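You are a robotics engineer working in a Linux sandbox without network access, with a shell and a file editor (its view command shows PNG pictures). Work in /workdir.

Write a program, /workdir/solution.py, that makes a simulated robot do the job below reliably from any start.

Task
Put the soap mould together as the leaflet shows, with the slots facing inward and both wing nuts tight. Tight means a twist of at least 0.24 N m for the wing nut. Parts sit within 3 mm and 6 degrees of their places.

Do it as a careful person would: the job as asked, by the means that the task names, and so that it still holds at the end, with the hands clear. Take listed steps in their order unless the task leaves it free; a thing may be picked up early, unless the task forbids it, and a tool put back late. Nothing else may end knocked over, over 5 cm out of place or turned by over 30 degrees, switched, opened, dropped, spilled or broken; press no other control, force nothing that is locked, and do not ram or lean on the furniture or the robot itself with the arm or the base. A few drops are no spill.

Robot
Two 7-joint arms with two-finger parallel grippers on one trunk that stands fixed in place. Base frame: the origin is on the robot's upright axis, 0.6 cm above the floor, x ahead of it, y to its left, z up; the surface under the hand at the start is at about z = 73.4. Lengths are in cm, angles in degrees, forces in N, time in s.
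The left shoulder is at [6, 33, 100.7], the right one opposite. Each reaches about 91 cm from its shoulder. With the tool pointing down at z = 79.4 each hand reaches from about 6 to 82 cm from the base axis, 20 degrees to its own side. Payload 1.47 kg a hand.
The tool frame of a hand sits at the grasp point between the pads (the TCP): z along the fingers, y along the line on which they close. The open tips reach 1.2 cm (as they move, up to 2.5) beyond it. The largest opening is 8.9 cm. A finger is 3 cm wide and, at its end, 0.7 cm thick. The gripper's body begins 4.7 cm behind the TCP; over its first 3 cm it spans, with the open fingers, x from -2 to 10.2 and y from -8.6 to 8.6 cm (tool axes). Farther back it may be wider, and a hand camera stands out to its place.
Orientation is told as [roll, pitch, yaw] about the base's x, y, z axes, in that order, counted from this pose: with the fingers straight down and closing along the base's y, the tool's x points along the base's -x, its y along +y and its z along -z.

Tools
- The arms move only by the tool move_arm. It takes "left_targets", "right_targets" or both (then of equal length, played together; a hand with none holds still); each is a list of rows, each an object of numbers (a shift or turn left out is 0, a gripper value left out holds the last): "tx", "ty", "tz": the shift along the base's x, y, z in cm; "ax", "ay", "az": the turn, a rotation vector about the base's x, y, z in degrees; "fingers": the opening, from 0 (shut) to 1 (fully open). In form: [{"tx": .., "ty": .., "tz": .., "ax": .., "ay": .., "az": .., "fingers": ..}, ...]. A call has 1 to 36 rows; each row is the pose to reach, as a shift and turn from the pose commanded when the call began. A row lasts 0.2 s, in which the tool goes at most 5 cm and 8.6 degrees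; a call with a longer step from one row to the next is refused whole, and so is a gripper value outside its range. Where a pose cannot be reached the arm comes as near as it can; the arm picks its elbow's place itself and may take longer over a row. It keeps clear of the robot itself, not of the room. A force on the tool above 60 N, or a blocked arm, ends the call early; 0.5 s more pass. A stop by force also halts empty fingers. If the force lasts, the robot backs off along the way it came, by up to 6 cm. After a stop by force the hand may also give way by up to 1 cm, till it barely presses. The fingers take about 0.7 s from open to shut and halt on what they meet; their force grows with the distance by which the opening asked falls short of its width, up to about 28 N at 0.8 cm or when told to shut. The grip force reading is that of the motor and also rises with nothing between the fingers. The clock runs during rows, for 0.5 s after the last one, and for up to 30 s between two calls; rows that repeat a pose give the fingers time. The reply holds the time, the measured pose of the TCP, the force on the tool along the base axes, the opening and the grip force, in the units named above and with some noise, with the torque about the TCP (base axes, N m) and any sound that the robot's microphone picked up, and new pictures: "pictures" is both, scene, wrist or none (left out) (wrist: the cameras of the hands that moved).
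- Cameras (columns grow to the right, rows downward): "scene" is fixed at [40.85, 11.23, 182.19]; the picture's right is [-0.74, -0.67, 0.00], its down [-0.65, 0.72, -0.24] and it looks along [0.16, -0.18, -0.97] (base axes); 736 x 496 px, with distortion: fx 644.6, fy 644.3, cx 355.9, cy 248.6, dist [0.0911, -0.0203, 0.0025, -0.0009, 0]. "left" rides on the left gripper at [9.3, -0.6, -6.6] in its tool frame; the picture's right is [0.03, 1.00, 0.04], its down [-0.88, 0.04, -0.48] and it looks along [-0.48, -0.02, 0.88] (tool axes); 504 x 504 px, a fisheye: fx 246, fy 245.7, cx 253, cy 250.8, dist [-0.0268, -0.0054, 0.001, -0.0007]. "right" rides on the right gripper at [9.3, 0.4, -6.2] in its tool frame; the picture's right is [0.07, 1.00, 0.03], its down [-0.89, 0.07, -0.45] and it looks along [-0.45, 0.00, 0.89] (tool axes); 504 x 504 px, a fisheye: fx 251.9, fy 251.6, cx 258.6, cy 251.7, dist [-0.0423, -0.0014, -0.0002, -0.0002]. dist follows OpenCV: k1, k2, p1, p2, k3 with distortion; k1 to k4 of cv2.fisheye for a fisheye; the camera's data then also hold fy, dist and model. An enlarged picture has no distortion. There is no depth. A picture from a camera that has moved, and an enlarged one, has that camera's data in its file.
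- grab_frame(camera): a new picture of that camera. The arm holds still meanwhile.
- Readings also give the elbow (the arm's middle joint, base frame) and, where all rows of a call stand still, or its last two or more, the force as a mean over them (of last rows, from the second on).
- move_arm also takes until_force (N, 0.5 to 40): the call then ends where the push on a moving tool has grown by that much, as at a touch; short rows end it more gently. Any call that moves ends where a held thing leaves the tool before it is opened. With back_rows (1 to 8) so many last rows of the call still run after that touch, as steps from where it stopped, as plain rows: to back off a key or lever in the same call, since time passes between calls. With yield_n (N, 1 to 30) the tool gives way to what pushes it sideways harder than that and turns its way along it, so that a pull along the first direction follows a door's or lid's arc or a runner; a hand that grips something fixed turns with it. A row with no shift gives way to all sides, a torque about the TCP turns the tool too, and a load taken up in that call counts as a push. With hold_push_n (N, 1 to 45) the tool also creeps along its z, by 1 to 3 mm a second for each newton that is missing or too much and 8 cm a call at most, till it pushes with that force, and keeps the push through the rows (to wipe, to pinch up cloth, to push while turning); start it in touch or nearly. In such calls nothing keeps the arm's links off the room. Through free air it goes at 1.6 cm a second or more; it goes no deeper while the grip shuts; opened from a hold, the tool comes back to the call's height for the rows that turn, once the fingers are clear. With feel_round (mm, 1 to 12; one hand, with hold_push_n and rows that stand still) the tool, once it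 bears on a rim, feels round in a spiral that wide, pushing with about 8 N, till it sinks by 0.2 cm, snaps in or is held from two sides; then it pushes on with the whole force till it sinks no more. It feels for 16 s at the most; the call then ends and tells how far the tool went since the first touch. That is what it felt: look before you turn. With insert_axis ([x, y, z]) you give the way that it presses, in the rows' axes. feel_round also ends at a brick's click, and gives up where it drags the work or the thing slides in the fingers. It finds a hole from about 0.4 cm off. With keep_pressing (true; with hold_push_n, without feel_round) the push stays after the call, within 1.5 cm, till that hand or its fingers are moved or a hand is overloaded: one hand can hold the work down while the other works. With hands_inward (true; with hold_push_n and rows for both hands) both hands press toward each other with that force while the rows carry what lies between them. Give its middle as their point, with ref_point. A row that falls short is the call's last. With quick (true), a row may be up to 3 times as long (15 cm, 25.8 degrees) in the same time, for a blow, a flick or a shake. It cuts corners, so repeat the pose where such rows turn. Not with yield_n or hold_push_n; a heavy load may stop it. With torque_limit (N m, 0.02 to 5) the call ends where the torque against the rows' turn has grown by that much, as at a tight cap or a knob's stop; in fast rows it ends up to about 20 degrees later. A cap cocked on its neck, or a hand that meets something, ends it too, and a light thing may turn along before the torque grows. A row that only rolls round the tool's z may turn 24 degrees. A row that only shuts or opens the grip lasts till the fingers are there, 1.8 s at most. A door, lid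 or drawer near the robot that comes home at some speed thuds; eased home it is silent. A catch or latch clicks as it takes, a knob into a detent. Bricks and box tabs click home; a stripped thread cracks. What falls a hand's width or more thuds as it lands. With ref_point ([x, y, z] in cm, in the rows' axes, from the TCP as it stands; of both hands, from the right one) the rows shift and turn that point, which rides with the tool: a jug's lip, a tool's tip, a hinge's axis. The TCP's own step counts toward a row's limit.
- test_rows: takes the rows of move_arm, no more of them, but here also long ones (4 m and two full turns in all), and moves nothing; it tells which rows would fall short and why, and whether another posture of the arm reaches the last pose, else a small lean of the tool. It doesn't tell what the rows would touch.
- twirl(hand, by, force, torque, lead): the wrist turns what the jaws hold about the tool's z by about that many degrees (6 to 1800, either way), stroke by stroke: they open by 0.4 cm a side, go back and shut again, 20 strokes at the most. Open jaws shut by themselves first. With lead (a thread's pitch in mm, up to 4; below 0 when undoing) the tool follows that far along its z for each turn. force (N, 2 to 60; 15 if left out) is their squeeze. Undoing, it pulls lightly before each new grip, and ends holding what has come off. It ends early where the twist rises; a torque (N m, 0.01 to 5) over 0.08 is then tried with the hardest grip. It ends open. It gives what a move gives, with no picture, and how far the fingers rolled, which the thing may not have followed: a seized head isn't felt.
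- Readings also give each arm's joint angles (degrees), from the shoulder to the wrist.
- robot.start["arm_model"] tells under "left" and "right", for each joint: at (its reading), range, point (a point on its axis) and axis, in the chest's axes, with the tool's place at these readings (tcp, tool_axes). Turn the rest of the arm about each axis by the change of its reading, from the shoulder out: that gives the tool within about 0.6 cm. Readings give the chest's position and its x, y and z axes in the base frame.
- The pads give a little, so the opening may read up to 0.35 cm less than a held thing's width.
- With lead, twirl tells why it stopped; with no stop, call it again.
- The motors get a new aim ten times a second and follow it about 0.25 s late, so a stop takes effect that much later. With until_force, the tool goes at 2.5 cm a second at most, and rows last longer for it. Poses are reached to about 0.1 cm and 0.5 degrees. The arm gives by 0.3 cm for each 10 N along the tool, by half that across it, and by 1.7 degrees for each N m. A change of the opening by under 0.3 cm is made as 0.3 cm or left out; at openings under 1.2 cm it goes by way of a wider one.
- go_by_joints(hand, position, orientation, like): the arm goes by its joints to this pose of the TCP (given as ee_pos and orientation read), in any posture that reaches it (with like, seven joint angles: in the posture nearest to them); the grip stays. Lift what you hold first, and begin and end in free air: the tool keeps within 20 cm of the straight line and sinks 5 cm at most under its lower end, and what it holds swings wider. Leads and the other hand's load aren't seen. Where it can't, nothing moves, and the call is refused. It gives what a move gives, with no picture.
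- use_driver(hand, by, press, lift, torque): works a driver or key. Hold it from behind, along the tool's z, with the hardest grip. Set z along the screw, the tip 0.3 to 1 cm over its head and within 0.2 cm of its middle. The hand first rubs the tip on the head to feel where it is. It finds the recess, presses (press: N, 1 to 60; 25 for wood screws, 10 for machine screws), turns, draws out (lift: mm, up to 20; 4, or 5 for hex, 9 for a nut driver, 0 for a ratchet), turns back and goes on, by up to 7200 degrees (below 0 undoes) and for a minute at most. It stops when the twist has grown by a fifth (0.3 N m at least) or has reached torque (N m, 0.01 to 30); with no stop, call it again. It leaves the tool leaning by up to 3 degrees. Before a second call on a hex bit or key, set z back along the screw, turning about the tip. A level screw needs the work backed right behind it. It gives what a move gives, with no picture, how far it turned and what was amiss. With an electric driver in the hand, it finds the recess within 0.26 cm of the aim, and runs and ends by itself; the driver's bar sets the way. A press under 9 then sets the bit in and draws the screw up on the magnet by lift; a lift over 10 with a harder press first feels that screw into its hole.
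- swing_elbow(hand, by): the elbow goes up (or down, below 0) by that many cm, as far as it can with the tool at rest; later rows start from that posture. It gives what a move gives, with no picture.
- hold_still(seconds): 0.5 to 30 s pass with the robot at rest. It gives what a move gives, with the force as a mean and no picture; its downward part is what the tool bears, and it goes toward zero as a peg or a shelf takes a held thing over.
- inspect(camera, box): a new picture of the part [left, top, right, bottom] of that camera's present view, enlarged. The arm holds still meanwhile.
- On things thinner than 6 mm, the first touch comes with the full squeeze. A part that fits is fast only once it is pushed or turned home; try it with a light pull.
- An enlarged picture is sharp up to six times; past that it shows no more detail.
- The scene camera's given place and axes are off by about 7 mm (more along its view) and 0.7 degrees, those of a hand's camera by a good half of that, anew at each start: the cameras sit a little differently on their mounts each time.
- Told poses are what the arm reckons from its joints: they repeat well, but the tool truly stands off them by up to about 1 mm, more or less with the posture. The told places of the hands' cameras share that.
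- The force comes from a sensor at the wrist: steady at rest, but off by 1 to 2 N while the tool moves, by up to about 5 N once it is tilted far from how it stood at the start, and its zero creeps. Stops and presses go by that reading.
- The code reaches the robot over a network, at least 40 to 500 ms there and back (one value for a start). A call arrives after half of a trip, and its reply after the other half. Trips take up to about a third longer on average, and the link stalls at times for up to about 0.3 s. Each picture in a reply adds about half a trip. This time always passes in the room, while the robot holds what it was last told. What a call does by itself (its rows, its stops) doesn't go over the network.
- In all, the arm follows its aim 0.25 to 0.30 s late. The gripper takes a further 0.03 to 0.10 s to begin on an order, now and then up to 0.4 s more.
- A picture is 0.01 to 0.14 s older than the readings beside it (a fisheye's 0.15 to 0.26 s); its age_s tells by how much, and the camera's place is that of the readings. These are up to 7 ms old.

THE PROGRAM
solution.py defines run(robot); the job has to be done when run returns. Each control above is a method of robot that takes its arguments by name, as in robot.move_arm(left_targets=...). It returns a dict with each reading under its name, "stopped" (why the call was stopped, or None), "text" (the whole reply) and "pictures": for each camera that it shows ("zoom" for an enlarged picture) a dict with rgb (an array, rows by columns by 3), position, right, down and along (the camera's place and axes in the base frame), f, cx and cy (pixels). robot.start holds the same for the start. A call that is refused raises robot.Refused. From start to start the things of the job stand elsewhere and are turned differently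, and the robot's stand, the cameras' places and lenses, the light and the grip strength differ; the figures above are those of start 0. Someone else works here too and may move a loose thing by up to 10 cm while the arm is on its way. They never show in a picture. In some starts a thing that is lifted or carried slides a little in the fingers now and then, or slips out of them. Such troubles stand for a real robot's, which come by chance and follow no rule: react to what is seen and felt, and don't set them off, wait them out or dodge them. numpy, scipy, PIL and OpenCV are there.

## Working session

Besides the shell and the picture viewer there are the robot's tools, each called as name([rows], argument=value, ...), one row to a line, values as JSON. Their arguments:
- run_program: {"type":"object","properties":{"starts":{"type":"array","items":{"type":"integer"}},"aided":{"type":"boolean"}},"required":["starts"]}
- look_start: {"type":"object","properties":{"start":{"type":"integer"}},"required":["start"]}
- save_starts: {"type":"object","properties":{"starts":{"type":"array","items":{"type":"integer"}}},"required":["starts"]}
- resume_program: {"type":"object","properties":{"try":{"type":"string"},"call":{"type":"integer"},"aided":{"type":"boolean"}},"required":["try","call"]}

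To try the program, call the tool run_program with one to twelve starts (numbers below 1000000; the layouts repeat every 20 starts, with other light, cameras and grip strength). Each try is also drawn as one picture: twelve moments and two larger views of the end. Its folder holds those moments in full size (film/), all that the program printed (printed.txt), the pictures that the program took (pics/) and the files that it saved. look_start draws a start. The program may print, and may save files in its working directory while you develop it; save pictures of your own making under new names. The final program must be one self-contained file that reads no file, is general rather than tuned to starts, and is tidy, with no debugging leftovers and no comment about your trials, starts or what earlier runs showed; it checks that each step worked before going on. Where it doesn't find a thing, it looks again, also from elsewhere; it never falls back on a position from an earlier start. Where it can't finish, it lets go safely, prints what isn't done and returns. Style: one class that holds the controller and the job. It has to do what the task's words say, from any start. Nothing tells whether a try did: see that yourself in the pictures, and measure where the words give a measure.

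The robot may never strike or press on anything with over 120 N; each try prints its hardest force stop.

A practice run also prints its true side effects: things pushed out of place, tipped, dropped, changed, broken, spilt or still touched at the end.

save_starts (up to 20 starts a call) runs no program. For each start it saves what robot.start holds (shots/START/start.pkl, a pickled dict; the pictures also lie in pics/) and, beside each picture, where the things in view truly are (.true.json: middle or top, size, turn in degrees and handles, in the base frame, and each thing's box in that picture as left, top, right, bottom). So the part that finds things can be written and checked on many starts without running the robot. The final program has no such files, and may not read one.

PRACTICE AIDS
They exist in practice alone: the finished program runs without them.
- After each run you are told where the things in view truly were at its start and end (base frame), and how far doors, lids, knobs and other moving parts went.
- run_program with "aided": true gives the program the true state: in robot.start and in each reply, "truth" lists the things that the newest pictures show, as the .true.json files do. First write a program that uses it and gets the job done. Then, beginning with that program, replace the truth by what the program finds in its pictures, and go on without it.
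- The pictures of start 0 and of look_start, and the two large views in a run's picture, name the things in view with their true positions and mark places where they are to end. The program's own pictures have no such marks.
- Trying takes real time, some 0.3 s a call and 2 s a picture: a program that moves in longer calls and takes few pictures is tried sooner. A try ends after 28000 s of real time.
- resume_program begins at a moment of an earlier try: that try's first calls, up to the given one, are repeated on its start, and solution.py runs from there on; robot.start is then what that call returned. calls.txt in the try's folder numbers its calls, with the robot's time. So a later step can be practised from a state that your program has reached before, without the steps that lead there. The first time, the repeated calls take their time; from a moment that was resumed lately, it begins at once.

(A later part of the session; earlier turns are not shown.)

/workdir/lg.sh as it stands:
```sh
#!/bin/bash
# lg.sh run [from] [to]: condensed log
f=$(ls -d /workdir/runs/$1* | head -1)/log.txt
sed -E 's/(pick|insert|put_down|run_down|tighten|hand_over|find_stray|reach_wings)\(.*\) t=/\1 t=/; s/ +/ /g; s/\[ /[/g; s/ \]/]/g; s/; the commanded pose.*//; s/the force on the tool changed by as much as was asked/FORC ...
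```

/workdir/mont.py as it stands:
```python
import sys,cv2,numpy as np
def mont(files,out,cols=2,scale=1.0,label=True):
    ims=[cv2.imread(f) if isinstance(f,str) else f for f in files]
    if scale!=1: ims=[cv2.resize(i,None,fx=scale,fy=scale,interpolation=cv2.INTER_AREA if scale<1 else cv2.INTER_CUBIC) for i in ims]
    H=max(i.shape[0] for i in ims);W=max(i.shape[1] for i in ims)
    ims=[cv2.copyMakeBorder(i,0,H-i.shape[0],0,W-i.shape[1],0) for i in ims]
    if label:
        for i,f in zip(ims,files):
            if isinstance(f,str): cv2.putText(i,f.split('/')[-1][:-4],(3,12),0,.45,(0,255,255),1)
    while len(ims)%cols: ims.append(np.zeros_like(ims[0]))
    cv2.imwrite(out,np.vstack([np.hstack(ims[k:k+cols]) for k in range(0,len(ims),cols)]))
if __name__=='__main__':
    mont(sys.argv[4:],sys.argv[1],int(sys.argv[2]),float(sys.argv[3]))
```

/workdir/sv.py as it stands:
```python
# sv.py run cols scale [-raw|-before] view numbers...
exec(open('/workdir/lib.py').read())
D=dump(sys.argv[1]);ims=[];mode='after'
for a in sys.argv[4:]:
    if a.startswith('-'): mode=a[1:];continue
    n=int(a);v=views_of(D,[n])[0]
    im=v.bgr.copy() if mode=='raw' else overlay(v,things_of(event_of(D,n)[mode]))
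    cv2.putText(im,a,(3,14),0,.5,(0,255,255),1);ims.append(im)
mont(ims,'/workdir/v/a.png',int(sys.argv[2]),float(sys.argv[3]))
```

run_program(starts=[4,7,10,11,16,17], aided=true)

```text
start 4: the program ran to its end; ended at 1416 s after 720 calls; force stops 0; side effects: none; picture: runs/022_start4/film.png
truly, at the start (base frame, cm): mould base middle [43.9, -3.3, 79.4], turned -100.0 degrees; slotted board middle [53.9, -4.8, 78.3], turned -95.0 degrees; end board middle [57.1, 35.4, 77.6], turned 75.0 degrees; wooden yoke middle [47.4, -28.7, 75.8], turned 99.0 degrees; slotted board middle [59.4, -5.3, 78.3], turned -95.0 degrees; end board middle [53.0, 20.3, 77.6], turned 75.0 degrees; wooden yoke middle [29.4, -20.2, 75.8], turned 100.0 degrees; white divider middle [56.1, 31.6, 78.5], turned -106.0 degrees; white divider middle [55.0, 27.9, 78.5], turned 75.0 degrees; white divider middle [54.0, 24.1, 78.5], turned 75.0 degrees; wing nut middle [28.1, -34.6, 75.4], turned 70.0 degrees; wing nut middle [61.5, -31.7, 75.4], turned 171.0 degrees; divider rack middle [55.0, 27.9, 75.8], turned -105.0 degrees; board rack middle [56.6, -5.1, 75.8], turned -95.0 degrees
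truly, at the end (base frame, cm): mould base middle [43.9, -3.3, 79.4], turned -100.0 degrees; slotted board middle [40.7, -2.8, 78.8], turned -100.0 degrees; end board middle [45.9, 8.3, 79.2], turned 80.0 degrees; wooden yoke middle [46.3, 10.3, 81.6], turned 80.0 degrees; slotted board middle [47.1, -3.9, 78.8], turned 80.0 degrees; end board middle [41.9, -14.8, 79.2], turned 80.0 degrees; wooden yoke middle [41.6, -16.7, 81.6], turned 80.0 degrees; white divider middle [44.9, 2.3, 80.1], turned -100.0 degrees; white divider middle [42.9, -8.9, 80.1], turned 80.0 degrees; white divider middle [43.9, -3.3, 80.1], turned 80.0 degrees; wing nut middle [41.5, -16.8, 83.9], turned 51.0 degrees; wing nut middle [46.2, 10.3, 83.9], turned -138.0 degrees; divider rack middle [55.0, 27.8, 75.8], turned -105.0 degrees
divider: it slipped out of the fingers
yoke: it is not where it was
wing nut: it slipped out of the fingers
wing nut: it slipped out of the fingers
The mould is put together and both wing nuts are tight.

start 7: the program ran to its end; ended at 1208 s after 597 calls; force stops 0; side effects: none; picture: runs/022_start7/film.png
truly, at the start (base frame, cm): mould base middle [40.7, -9.5, 78.8], turned -92.0 degrees; slotted board middle [55.3, 0.7, 77.7], turned -85.0 degrees; end board middle [43.2, 28.3, 77.0], turned 88.0 degrees; wooden yoke middle [46.3, -53.8, 75.2], turned 77.0 degrees; slotted board middle [60.7, 1.1, 77.7], turned -85.0 degrees; end board middle [42.7, 12.8, 77.0], turned 88.0 degrees; wooden yoke middle [62.1, -33.5, 75.2], turned 6.0 degrees; white divider middle [43.1, 24.4, 77.9], turned 88.0 degrees; white divider middle [42.9, 20.5, 77.9], turned 88.0 degrees; white divider middle [42.8, 16.7, 77.9], turned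 88.0 degrees; wing nut middle [29.8, -33.2, 74.8], turned -163.0 degrees; wing nut middle [58.4, -49.2, 74.8], turned -7.0 degrees; divider rack middle [42.9, 20.5, 75.2], turned -92.0 degrees; board rack middle [58.0, 0.9, 75.2], turned -85.0 degrees; leaflet middle [77.1, -5.2, 87.7], turned -86.0 degrees
truly, at the end (base frame, cm): mould base middle [40.7, -9.4, 78.8], turned -92.0 degrees; slotted board middle [37.4, -9.3, 78.2], turned -92.0 degrees; end board middle [40.2, -21.0, 78.6], turned 87.0 degrees; wooden yoke middle [40.1, -22.9, 81.0], turned 88.0 degrees; slotted board middle [43.9, -9.5, 78.2], turned 88.0 degrees; end board middle [41.2, 2.1, 78.6], turned 88.0 degrees; wooden yoke middle [41.3, 4.1, 81.0], turned 88.0 degrees; white divider middle [41.0, -3.8, 79.5], turned 87.0 degrees; white divider middle [40.4, -15.0, 79.5], turned 87.0 degrees; white divider middle [40.7, -9.5, 79.5], turned 87.0 degrees; wing nut middle [40.1, -23.0, 83.2], turned 136.0 degrees; wing nut middle [41.3, 4.1, 83.2], turned -8.0 degrees; divider rack middle [42.9, 20.5, 75.2], turned -92.0 degrees
board: it slipped out of the fingers
The mould is put together and both wing nuts are tight.

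start 10: the program ran to its end; ended at 1362 s after 624 calls; force stops 0; side effects: none; picture: runs/022_start10/film.png
truly, at the start (base frame, cm): mould base middle [50.9, 14.9, 79.1], turned -68.0 degrees; slotted board middle [65.0, 18.5, 77.9], turned -75.0 degrees; end board middle [51.8, 54.7, 77.3], turned 102.0 degrees; wooden yoke middle [74.6, -3.7, 75.4], turned 69.0 degrees; slotted board middle [70.2, 20.7, 77.9], turned -74.0 degrees; end board middle [55.0, 39.2, 77.3], turned 102.0 degrees; wooden yoke middle [69.7, -11.4, 75.4], turned -119.0 degrees; white divider middle [52.6, 50.9, 78.2], turned 101.0 degrees; white divider middle [53.4, 47.0, 78.2], turned 102.0 degrees; white divider middle [54.2, 43.1, 78.2], turned 102.0 degrees; wing nut middle [58.2, -5.0, 75.0], turned 177.0 degrees; wing nut middle [53.4, -23.6, 75.0], turned -38.0 degrees; divider rack middle [53.4, 47.0, 75.4], turned -78.0 degrees; board rack middle [67.5, 20.0, 75.4], turned -74.0 degrees
truly, at the end (base frame, cm): mould base middle [51.7, 15.1, 79.1], turned -67.0 degrees; slotted board middle [48.6, 13.8, 78.4], turned -67.0 degrees; end board middle [56.2, 4.1, 78.9], turned 113.0 degrees; wooden yoke middle [46.3, 27.9, 81.3], turned 113.0 degrees; slotted board middle [54.7, 16.3, 78.4], turned 113.0 degrees; end board middle [47.1, 26.0, 78.9], turned 112.0 degrees; wooden yoke middle [57.1, 2.3, 81.3], turned -68.0 degrees; white divider middle [51.6, 15.0, 79.8], turned 112.0 degrees; white divider middle [53.9, 9.7, 79.8], turned 113.0 degrees; white divider middle [49.5, 20.3, 79.8], turned 112.0 degrees; wing nut middle [46.3, 27.9, 83.6], turned 51.0 degrees; wing nut middle [57.0, 2.3, 83.6], turned 119.0 degrees; divider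 rack middle [53.4, 47.0, 75.4], turned -78.0 degrees
The mould is put together and both wing nuts are tight.

start 11: the program ran to its end; ended at 1250 s after 722 calls; force stops 0; side effects: none; picture: runs/022_start11/film.png
truly, at the start (base frame, cm): mould base middle [34.2, -8.4, 79.4], turned -91.0 degrees; slotted board middle [54.5, -6.8, 78.3], turned -116.0 degrees; end board middle [54.0, 29.7, 77.7], turned 95.0 degrees; wooden yoke middle [35.2, -34.9, 75.9], turned -126.0 degrees; slotted board middle [59.3, -9.2, 78.3], turned -116.0 degrees; end board middle [55.3, 14.3, 77.7], turned 95.0 degrees; wooden yoke middle [48.5, -39.9, 75.9], turned -13.0 degrees; white divider middle [54.3, 25.8, 78.6], turned 95.0 degrees; white divider middle [54.6, 22.0, 78.6], turned 94.0 degrees; white divider middle [55.0, 18.1, 78.6], turned 95.0 degrees; wing nut middle [34.0, -43.2, 75.5], turned -11.0 degrees; wing nut middle [57.4, -34.9, 75.5], turned 126.0 degrees; board rack middle [56.9, -8.0, 75.9], turned -116.0 degrees; divider rack middle [54.6, 22.0, 75.9], turned -85.0 degrees; leaflet middle [77.9, -8.8, 87.0], turned -91.0 degrees
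truly, at the end (base frame, cm): mould base middle [34.3, -8.1, 79.4], turned -91.0 degrees; slotted board middle [31.1, -8.1, 78.8], turned -91.0 degrees; end board middle [34.1, -19.6, 79.2], turned 89.0 degrees; wooden yoke middle [34.1, -21.6, 81.6], turned -91.0 degrees; slotted board middle [37.6, -8.2, 78.8], turned 89.0 degrees; end board middle [34.5, 3.4, 79.2], turned 89.0 degrees; wooden yoke middle [34.6, 5.3, 81.6], turned -91.0 degrees; white divider middle [34.4, -8.2, 80.1], turned 89.0 degrees; white divider middle [34.3, -13.7, 80.1], turned 89.0 degrees; white divider middle [34.5, -2.6, 80.1], turned 89.0 degrees; wing nut middle [34.1, -21.6, 83.8], turned 73.0 degrees; wing nut middle [34.6, 5.4, 83.8], turned -76.0 degrees; divider rack middle [54.6, 22.0, 75.9], turned -85.0 degrees
yoke: it does not go into its seat
The mould is put together and both wing nuts are tight.

start 16: the program ran to its end; ended at 1104 s after 637 calls; force stops 0; side effects: none; picture: runs/022_start16/film.png
truly, at the start (base frame, cm): mould base middle [40.2, -5.5, 79.2], turned -84.0 degrees; slotted board middle [51.6, -3.4, 78.1], turned -93.0 degrees; end board middle [60.0, 34.9, 77.4], turned 102.0 degrees; wooden yoke middle [55.9, -23.9, 75.6], turned -115.0 degrees; slotted board middle [57.0, -4.2, 78.1], turned -92.0 degrees; end board middle [63.1, 19.6, 77.4], turned 102.0 degrees; wooden yoke middle [42.6, -34.4, 75.6], turned 126.0 degrees; white divider middle [60.8, 31.1, 78.3], turned 102.0 degrees; white divider middle [61.6, 27.3, 78.3], turned 102.0 degrees; white divider middle [62.4, 23.4, 78.3], turned 102.0 degrees; wing nut middle [46.2, -25.4, 75.2], turned -171.0 degrees; wing nut middle [62.3, -14.0,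 75.2], turned 55.0 degrees; board rack middle [54.3, -4.1, 75.6], turned -92.0 degrees; divider rack middle [61.6, 27.3, 75.6], turned -78.0 degrees; leaflet middle [81.1, -3.6, 88.7], turned -89.0 degrees
truly, at the end (base frame, cm): mould base middle [40.3, -5.4, 79.2], turned -84.0 degrees; slotted board middle [37.1, -5.8, 78.5], turned -84.0 degrees; end board middle [39.0, 6.2, 79.0], turned 96.0 degrees; wooden yoke middle [38.9, 8.1, 81.4], turned -84.0 degrees; slotted board middle [43.6, -5.1, 78.5], turned 96.0 degrees; end board middle [41.6, -17.0, 79.0], turned 96.0 degrees; wooden yoke middle [41.8, -19.0, 81.4], turned 96.0 degrees; white divider middle [40.4, -5.4, 79.9], turned 96.0 degrees; white divider middle [40.9, -11.1, 79.9], turned 96.0 degrees; white divider middle [39.8, 0.2, 79.9], turned 96.0 degrees; wing nut middle [41.8, -19.0, 83.7], turned -65.0 degrees; wing nut middle [38.9, 8.1, 83.7], turned 109.0 degrees; divider rack middle [61.6, 27.2, 75.6], turned -78.0 degrees
The mould is put together and both wing nuts are tight.

start 17: the program ran to its end; ended at 1317 s after 667 calls; force stops 0; side effects: none; picture: runs/022_start17/film.png
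truly, at the start (base frame, cm): mould base middle [44.7, -11.3, 78.7], turned -120.0 degrees; slotted board middle [57.9, -12.6, 77.6], turned -101.0 degrees; end board middle [72.0, 19.6, 76.9], turned 77.0 degrees; wooden yoke middle [38.5, -32.9, 75.1], turned -113.0 degrees; slotted board middle [63.3, -13.7, 77.6], turned -101.0 degrees; end board middle [68.4, 4.2, 76.9], turned 77.0 degrees; wooden yoke middle [34.1, -37.7, 75.1], turned -92.0 degrees; white divider middle [71.1, 15.7, 77.8], turned 77.0 degrees; white divider middle [70.2, 11.9, 77.8], turned 77.0 degrees; white divider middle [69.3, 8.1, 77.8], turned 77.0 degrees; wing nut middle [33.9, -45.2, 74.7], turned -154.0 degrees; wing nut middle [68.0, -26.0, 74.7], turned 107.0 degrees; board rack middle [60.6, -13.2, 75.1], turned -101.0 degrees; divider rack middle [70.2, 11.9, 75.1], turned -103.0 degrees
truly, at the end (base frame, cm): mould base middle [44.9, -11.5, 78.7], turned -120.0 degrees; slotted board middle [42.0, -9.9, 78.1], turned -120.0 degrees; end board middle [50.7, -1.3, 78.5], turned 60.0 degrees; wooden yoke middle [51.8, 0.4, 81.0], turned -119.0 degrees; slotted board middle [47.8, -13.1, 78.1], turned 60.0 degrees; end board middle [39.0, -21.7, 78.5], turned 61.0 degrees; wooden yoke middle [38.1, -23.5, 81.0], turned -119.0 degrees; white divider middle [47.8, -6.6, 79.4], turned 60.0 degrees; white divider middle [42.0, -16.5, 79.4], turned 60.0 degrees; white divider middle [44.9, -11.6, 79.4], turned 60.0 degrees; wing nut middle [38.0, -23.5, 83.2], turned 19.0 degrees; wing nut middle [51.7, 0.5, 83.2], turned -136.0 degrees
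wing nut: the fingers missed it
The mould is put together and both wing nuts are tight.
```

```bash
cd /workdir; python3 sm.py 022
```

```text
Traceback (most recent call last):
  File "/workdir/sm.py", line 16, in <module>
    m=re.search(r'TRUE \[(.*)\]',l);e=max(abs(float(x)) for x in m.group(1).split()) if m else 0
                                      ~~~^^^^^^^^^^^^^^^^^^^^^^^^^^^^^^^^^^^^^^^^^^^
  File "/workdir/sm.py", line 16, in <genexpr>
    m=re.search(r'TRUE \[(.*)\]',l);e=max(abs(float(x)) for x in m.group(1).split()) if m else 0
                                              ~~~~~^^^
ValueError: could not convert string to float: '.'
```

```bash
cd /workdir && sed -i "s/l=re.sub(r'(\[ \\\\\[-\])0\\\\.',r'\\\\1.',l)/l=re.sub(r'([ \\\\[-])0\\\\.(\\\\d)',r'\\\\1.\\\\2',l)/" sm.py && python3 sm.py 022; cp -r src old/src_022; ./lg.sh 022_start16 | sed -n '/fasten/,$p' | grep -v set_fingers | cut -c1-140
```

```text
022_start10 cal.70 B B E E D D D Y Y W put_ !244:(right hand): it sank and bears again, or is held from two sides; the  W put_ put_ T0.39 T0.40
022_start11 cal.77 B B E v59en.44 E D D D Y <217:it does not go into its seat> find_stray=T Y W put_ !316:(right hand): it sank and bears again, or is held from two sides; the  W put_ T0.39 T0.49
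022_start16 cal.78 B B E E D D D Y Y W put_ put_ W put_ T0.37 T0.40
022_start17 cal.76 B B E E D D D Y Y W <220:the fingers missed it> find_stray=T put_ put_ W put_ put_ T0.42 T0.37
022_start4 cal.72 B B E E D D <146:it slipped out of the fingers> find_stray=T fell_into_place=T D Y Y NSv112 <199:it is not where it was> find_stray=T W !230:(right hand): the held thing left the tool; the commanded pose is now  <231:it slipped out of the fingers> find_stray=T put_ W put_ <298:it slipped out of the fingers> find_stray=T T0.41 T0.41
022_start7 cal.71 B !50:(left hand): the held thing left the tool; the commanded pose is now t <51:it slipped out of the fingers> find_stray=T fell_into_place=T B E E v67en.44 v71en.42 D D D Y Y W put_ !246:(right hand): it sank and bears again, or is held from two sides; the  W put_ T0.43 T0.39
226: fasten() t=851 call=494
227: reach_wings t=858 call=496
228: saw v150 base 12 .56/1 moved [-.08 .11 -.01] [.4 .2 -.5] TRUE [-.09 .05 .02]
229: reach_wings t=875 call=504
230: saw v152 base 12 .63/1 moved [.06 . .02] [.2 -.1 -.1] TRUE [-.11 -. -.01]
232: run_down t=893 call=513
254: ! 558 stopped in row 5 (left hand): the torque grew by the amount asked
255: play short <[38.88 8.05 86.8][-.1 .1 44.7]> at <[38.84 8. 86.8][.1 .2 154.5]> [. .2 .3] [17.6 -2.8 19.5 137.7 1.4 44.8 10.6]
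256: tighten t=971 call=558
260: nudge 12 j7 -8 twist .100 other .010 [-.7 -.3 .2] [.5 .9 .5]
261: nudge 12 j7 4 twist .200 other .010 [-.4 -2. .2] [.7 1.2 .4]
262: nudge 12 j7 16 twist .280 other -.010 [-1.8 -2.9 .3] [.4 1.9 .4]
263: nudge 9 j7 24 twist .310 other -.010 [.4 -2.6 .] [. 2.4 .3]
264: nudge 6 j7 30 twist .339 other -.010 [1.5 -3.6 -.3] [-.6 2.6 1.1]
265: nudge 3 j7 34 twist .360 other -.010 [1. -3.2 -.1] [. 2.9 .4]
266: nudge 3 j7 36 twist .370 other -.010 [1.3 -3.4 .2] [-.3 2.8 .6]
267: nudge -2 j7 36 twist -.070 other -.010 [1.6 -2.6 .1] [-.5 2.8 .6]
268: tighten -> True 
272: run_down t=996 call=576
294: ! 621 stopped in row 8 (right hand): the torque grew by the amount asked
295: play short <[41.77 -19.06 86.64][-. -. 102.1]> at <[41.8 -19.08 86.68][. .1 125.8]> [.5 .6 .4] [13.7 -7.7 7.6 143.3 1.3 44.4 74.5]
296: tighten t=1072 call=621
300: nudge 12 j7 -92 twist .400 other -.031 [.2 .5 .9] [.1 -1.1 -.3]
301: nudge -2 j7 -93 twist -.040 other .059 [.3 1.2 .6] [-.7 .8 .7]
302: tighten -> True 
303: stand_down() t=1082 call=628
```

```bash
cd /workdir && f() { ./lg.sh $1 | grep -v "set_fingers\|FORCE\|play short" | awk -v p="$2" -v b=$3 -v a=$4 '{l[NR]=$0} $0~p&&!n{n=NR} END{for(i=n-b;i<=n+a;i++)print l[i]}' | cut -c1-${5:-150}; }; f 022_start11 "does not go" 21 9; echo; f 022_start17 "missed" 3 22 200; echo; f 022_start4 "not where" 4 5
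```

```text
130: place(yoke) t=543 call=306
131: choose -> [yoke<[35.09 -34.87 74.67][. -.1 54.5]> plan(right w0 pt[. . 1.9] at<[35.36 -35.07 78.72][-.2 -10. 144.5]> to<[34.4 -21.74 84.5][-.2 -1
132: pick t=543 call=306
133: saw v100 yoke 1 .71/1 moved [.02 -.02 .05] [-. -. -.1] TRUE [.08 -.03 .02]
135: insert t=572 call=318
136: saw v103 base 8 .64/1 moved [.05 -.08 -.01] [.2 .1 .1] TRUE [.01 .01 .01]
137: saw v104 yoke 1 .45/22 moved [-.03 .01 .01] [.1 -.1 -.] TRUE [. .03 -.05]
140: lower -> 2.25 entry 2.60 short -.20 F [-.2 .1 .3] off [-.41 .03] [-.16 -.06 .04]
143: lower -> 2.26 entry 2.60 short -.20 F [-.3 .1 .3] off [-.4 .03] [-.16 -.06 .04]
144: saw v107 base 8 .64/1 moved [-.03 . .] [.2 .1 .] TRUE [-.01 .03 -.01]
145: saw v108 yoke 1 .45/22 moved [-.01 -.02 .01] [-. -. -.] TRUE [.06 . -.01]
148: lower -> 2.24 entry 2.60 short -.20 F [-.3 .3 .2] off [-.39 .02] [.31 -.07 -.04]
151: lower -> 2.22 entry 2.60 short -.20 F [. .2 -.2] off [-.38 .01] [-.17 -.07 .06]
152: saw v111 base 8 .65/1 moved [.01 . -.01] [.2 .1 -.] TRUE [-.02 . .]
153: saw v112 yoke 1 .45/22 moved [.03 .03 -.02] [. -.1 .] TRUE [-. -.02 -.05]
156: lower -> 2.24 entry 2.60 short -.20 F [-.1 .3 .4] off [-.41 .05] [-.08 .11 .01]
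159: lower -> 2.24 entry 2.60 short -.20 F [-.3 .4 -.1] off [-.41 .04] [-.08 .11 .01]
160: saw v115 base 8 .64/1 moved [-.02 .03 .] [.2 .1 .] TRUE [-.01 .02 -.01]
161: saw v116 yoke 1 .45/22 moved [-.02 . .01] [-. -. .] TRUE [.02 .02 -.06]
164: lower -> 2.26 entry 2.60 short -.20 F [. .5 .] off [-.4 -.01] [-.03 .24 .]
167: lower -> 2.22 entry 2.60 short -.20 F [-.3 . .1] off [-.38 .06] [-.03 -.36 -.]
168: MISHAP it does not go into its seat
172: find_again(yoke<[49.73 -58.01 74.71][.1 -. 89.5]>) t=650 call=366
173: find_stray t=670 call=378
174: saw v122 yoke 1 .64/2 moved [.01 -.03 -.05] [-.2 -.2 .2] TRUE [.03 . .09]
175: find_stray -> True 
176: fell_into_place(yoke<[49.77 -58. 74.66][-.1 -.2 89.6]>) t=670 call=378
177: fell_into_place -> False 
178: choose -> [yoke<[48.44 -39.91 74.67][. .3 167.5]> plan(right w0 pt[. . 1.9] at<[48.42 -39.9 78.5][-.3 . 77.5]> to<[34.45 5.25 84.36][-.1 .2 -.5]>
179: pick t=670 call=378
180: saw v124 yoke 1 .70/1 moved [-.02 -.03 .09] [.4 . -.4] TRUE [.04 -.02 -.03]

159: choose -> [wing nut<[34.47 -46.2 74.65][90. -. -152.5]> plan(right w0 pt[. . 1.7] at<[33.72 -44.21 76.93][-. -40. -92.5]> to<[51.03 -53.69 76.55][-. 40. -120.]> seat
160: pick t=711 call=361
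161: saw v118 wing nut 1 .70/1 moved [-.01 .07 -.] [.1 -1.8 .] TRUE [-.12 .03 -.03]
164: MISHAP the fingers missed it
165: find_again(wing nut<[34.48 -46.19 74.73][90.1 -. -154.3]>) t=734 call=371
166: find_stray t=757 call=385
167: saw v124 wing nut 1 .61/2 moved [1.29 .27 .05] [27.2 28.6 -7.1] TRUE [-.03 .07 .]
168: find_stray -> True 
169: fell_into_place(wing nut<[33.3 -46.71 75.][118. -. -125.1]>) t=757 call=385
170: fell_into_place -> False 
171: choose -> [wing nut<[33.3 -46.71 75.][118. -. -125.1]> plan(right w0 pt[. . 1.7] at<[31.72 -45.6 76.63][. -10. 144.9]> to<[48.13 -60. 77.][-. -38. -180.]> seat None 
172: pick t=757 call=385
173: saw v126 wing nut 1 .62/1 moved [-.04 .09 -.04] [-.2 .7 -.4] TRUE [-.03 .04 -.12]
175: put_down t=783 call=395
178: lower -> .149 entry .00 short -.20 F [.1 -.9 .4] off [-.07 .02] [.08 -.06 .24]
180: choose -> [wing nut<[49.09 -60.03 74.65][90. -. -90.2]> plan(right w0 pt[. . 1.7] at<[46.93 -60.15 76.93][. 40. -165.2]> to<[49.69 -59.03 76.55][-. -40. -150.]> seat
181: pick t=799 call=400
182: saw v128 wing nut 1 .79/1 moved [.01 .05 -.01] [-.1 4.3 .] TRUE [.07 .11 -.]
184: put_down t=819 call=410
187: lower -> .128 entry .00 short -.20 F [.2 -.8 .1] off [-.02 .] [-. -.2 .]
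189: choose -> [wing nut<[47.98 -60.02 73.89][-. . -60.]> plan(right w0 pt[. . 1.7] at<[47.98 -60.02 76.88][-. . -150.]> to<[38.17 -23.31 85.33][-.3 -.2 -119.4]> seat 0 c
190: pick t=835 call=415
191: saw v130 wing nut 1 .73/1 moved [.5 .14 .09] [.4 .1 -.4] TRUE [-.04 .09 -.04]
193: insert t=853 call=424
194: saw v133 base 10 .57/1 moved [.01 .04 -.01] [. -.1 -.1] TRUE [-.05 .02 -.01]
195: saw v134 wing nut 1 .75/2 moved [.05 -.02 -.02] [. .1 -.1] TRUE [-.02 .06 -.01]

148: choose -> [yoke<[47.4 -28.58 74.63][. -. 99.5]> plan(right w0 pt[. . 1.9] at<[47.4 -28.58 78.49][-. . -170.5]> to<[46.33 10.26 84.51][-. .2 170.3
149: pick t=681 call=348
150: NOT SEEN v112 yoke 1 .03/2 moved [. . .] [. . .] TRUE [-8.2 3.38 -.01]
151: confirm -> False 
152: MISHAP it is not where it was
153: find_again(yoke<[47.4 -28.58 74.63][. -. 99.5]>) t=707 call=357
154: find_stray t=734 call=372
155: saw v118 yoke 1 .62/2 moved [4.83 7.55 -.12] [.1 -.2 -1.6] TRUE [.04 -.13 .11]
156: find_stray -> True 
157: fell_into_place(yoke<[39.16 -25.07 74.51][.1 -.2 97.9]>) t=734 call=372
```

```bash
cd /workdir && ./lg.sh 022_start17 162 163; grep -h "entry 2\.\|entry 1\.[12]" runs/022*/log.txt | awk '{printf "%s/%s ",$3,$5}'; echo; python3 sv.py runs/022_start11 4 0.65 102 103 104 -raw 103;cp v/a.png v/b.png; python3 sv.py runs/022_start17 4 0.65 117 118 -raw 118 120; python3 mont.py v/a.png 1 1 v/b.png v/a.png
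```

```text
162: set_fingers -> 0 
163: set_fingers -> 8.32 
0.0066/2.67 -0.03/2.67 1.23/1.29 1.2/1.29 0.55/1.29 2.25/2.60 2.26/2.60 2.24/2.60 2.22/2.60 2.24/2.60 2.24/2.60 2.26/2.60 2.22/2.60 -0.0629/2.60 2.21/2.60 2.22/2.60 2.28/2.60 2.25/2.60 2.19/2.60 -0.0885/2.60 1.18/1.25 1.2/1.25 0.609/1.25 -0.0155/2.64 -0.105/2.64 0.512/1.27 0.558/1.27 0.0162/2.66 -0.0297/2.66 1.17/1.28 0.528/1.28 1.12/1.28 0.484/1.28 -0.0283/2.65 0.00528/2.65 1.24/1.28 0.689/1.28 0.688/1.28 -0.0499/2.61 -0.0479/2.61 1.17/1.26 1.21/1.26 0.483/1.26 
```

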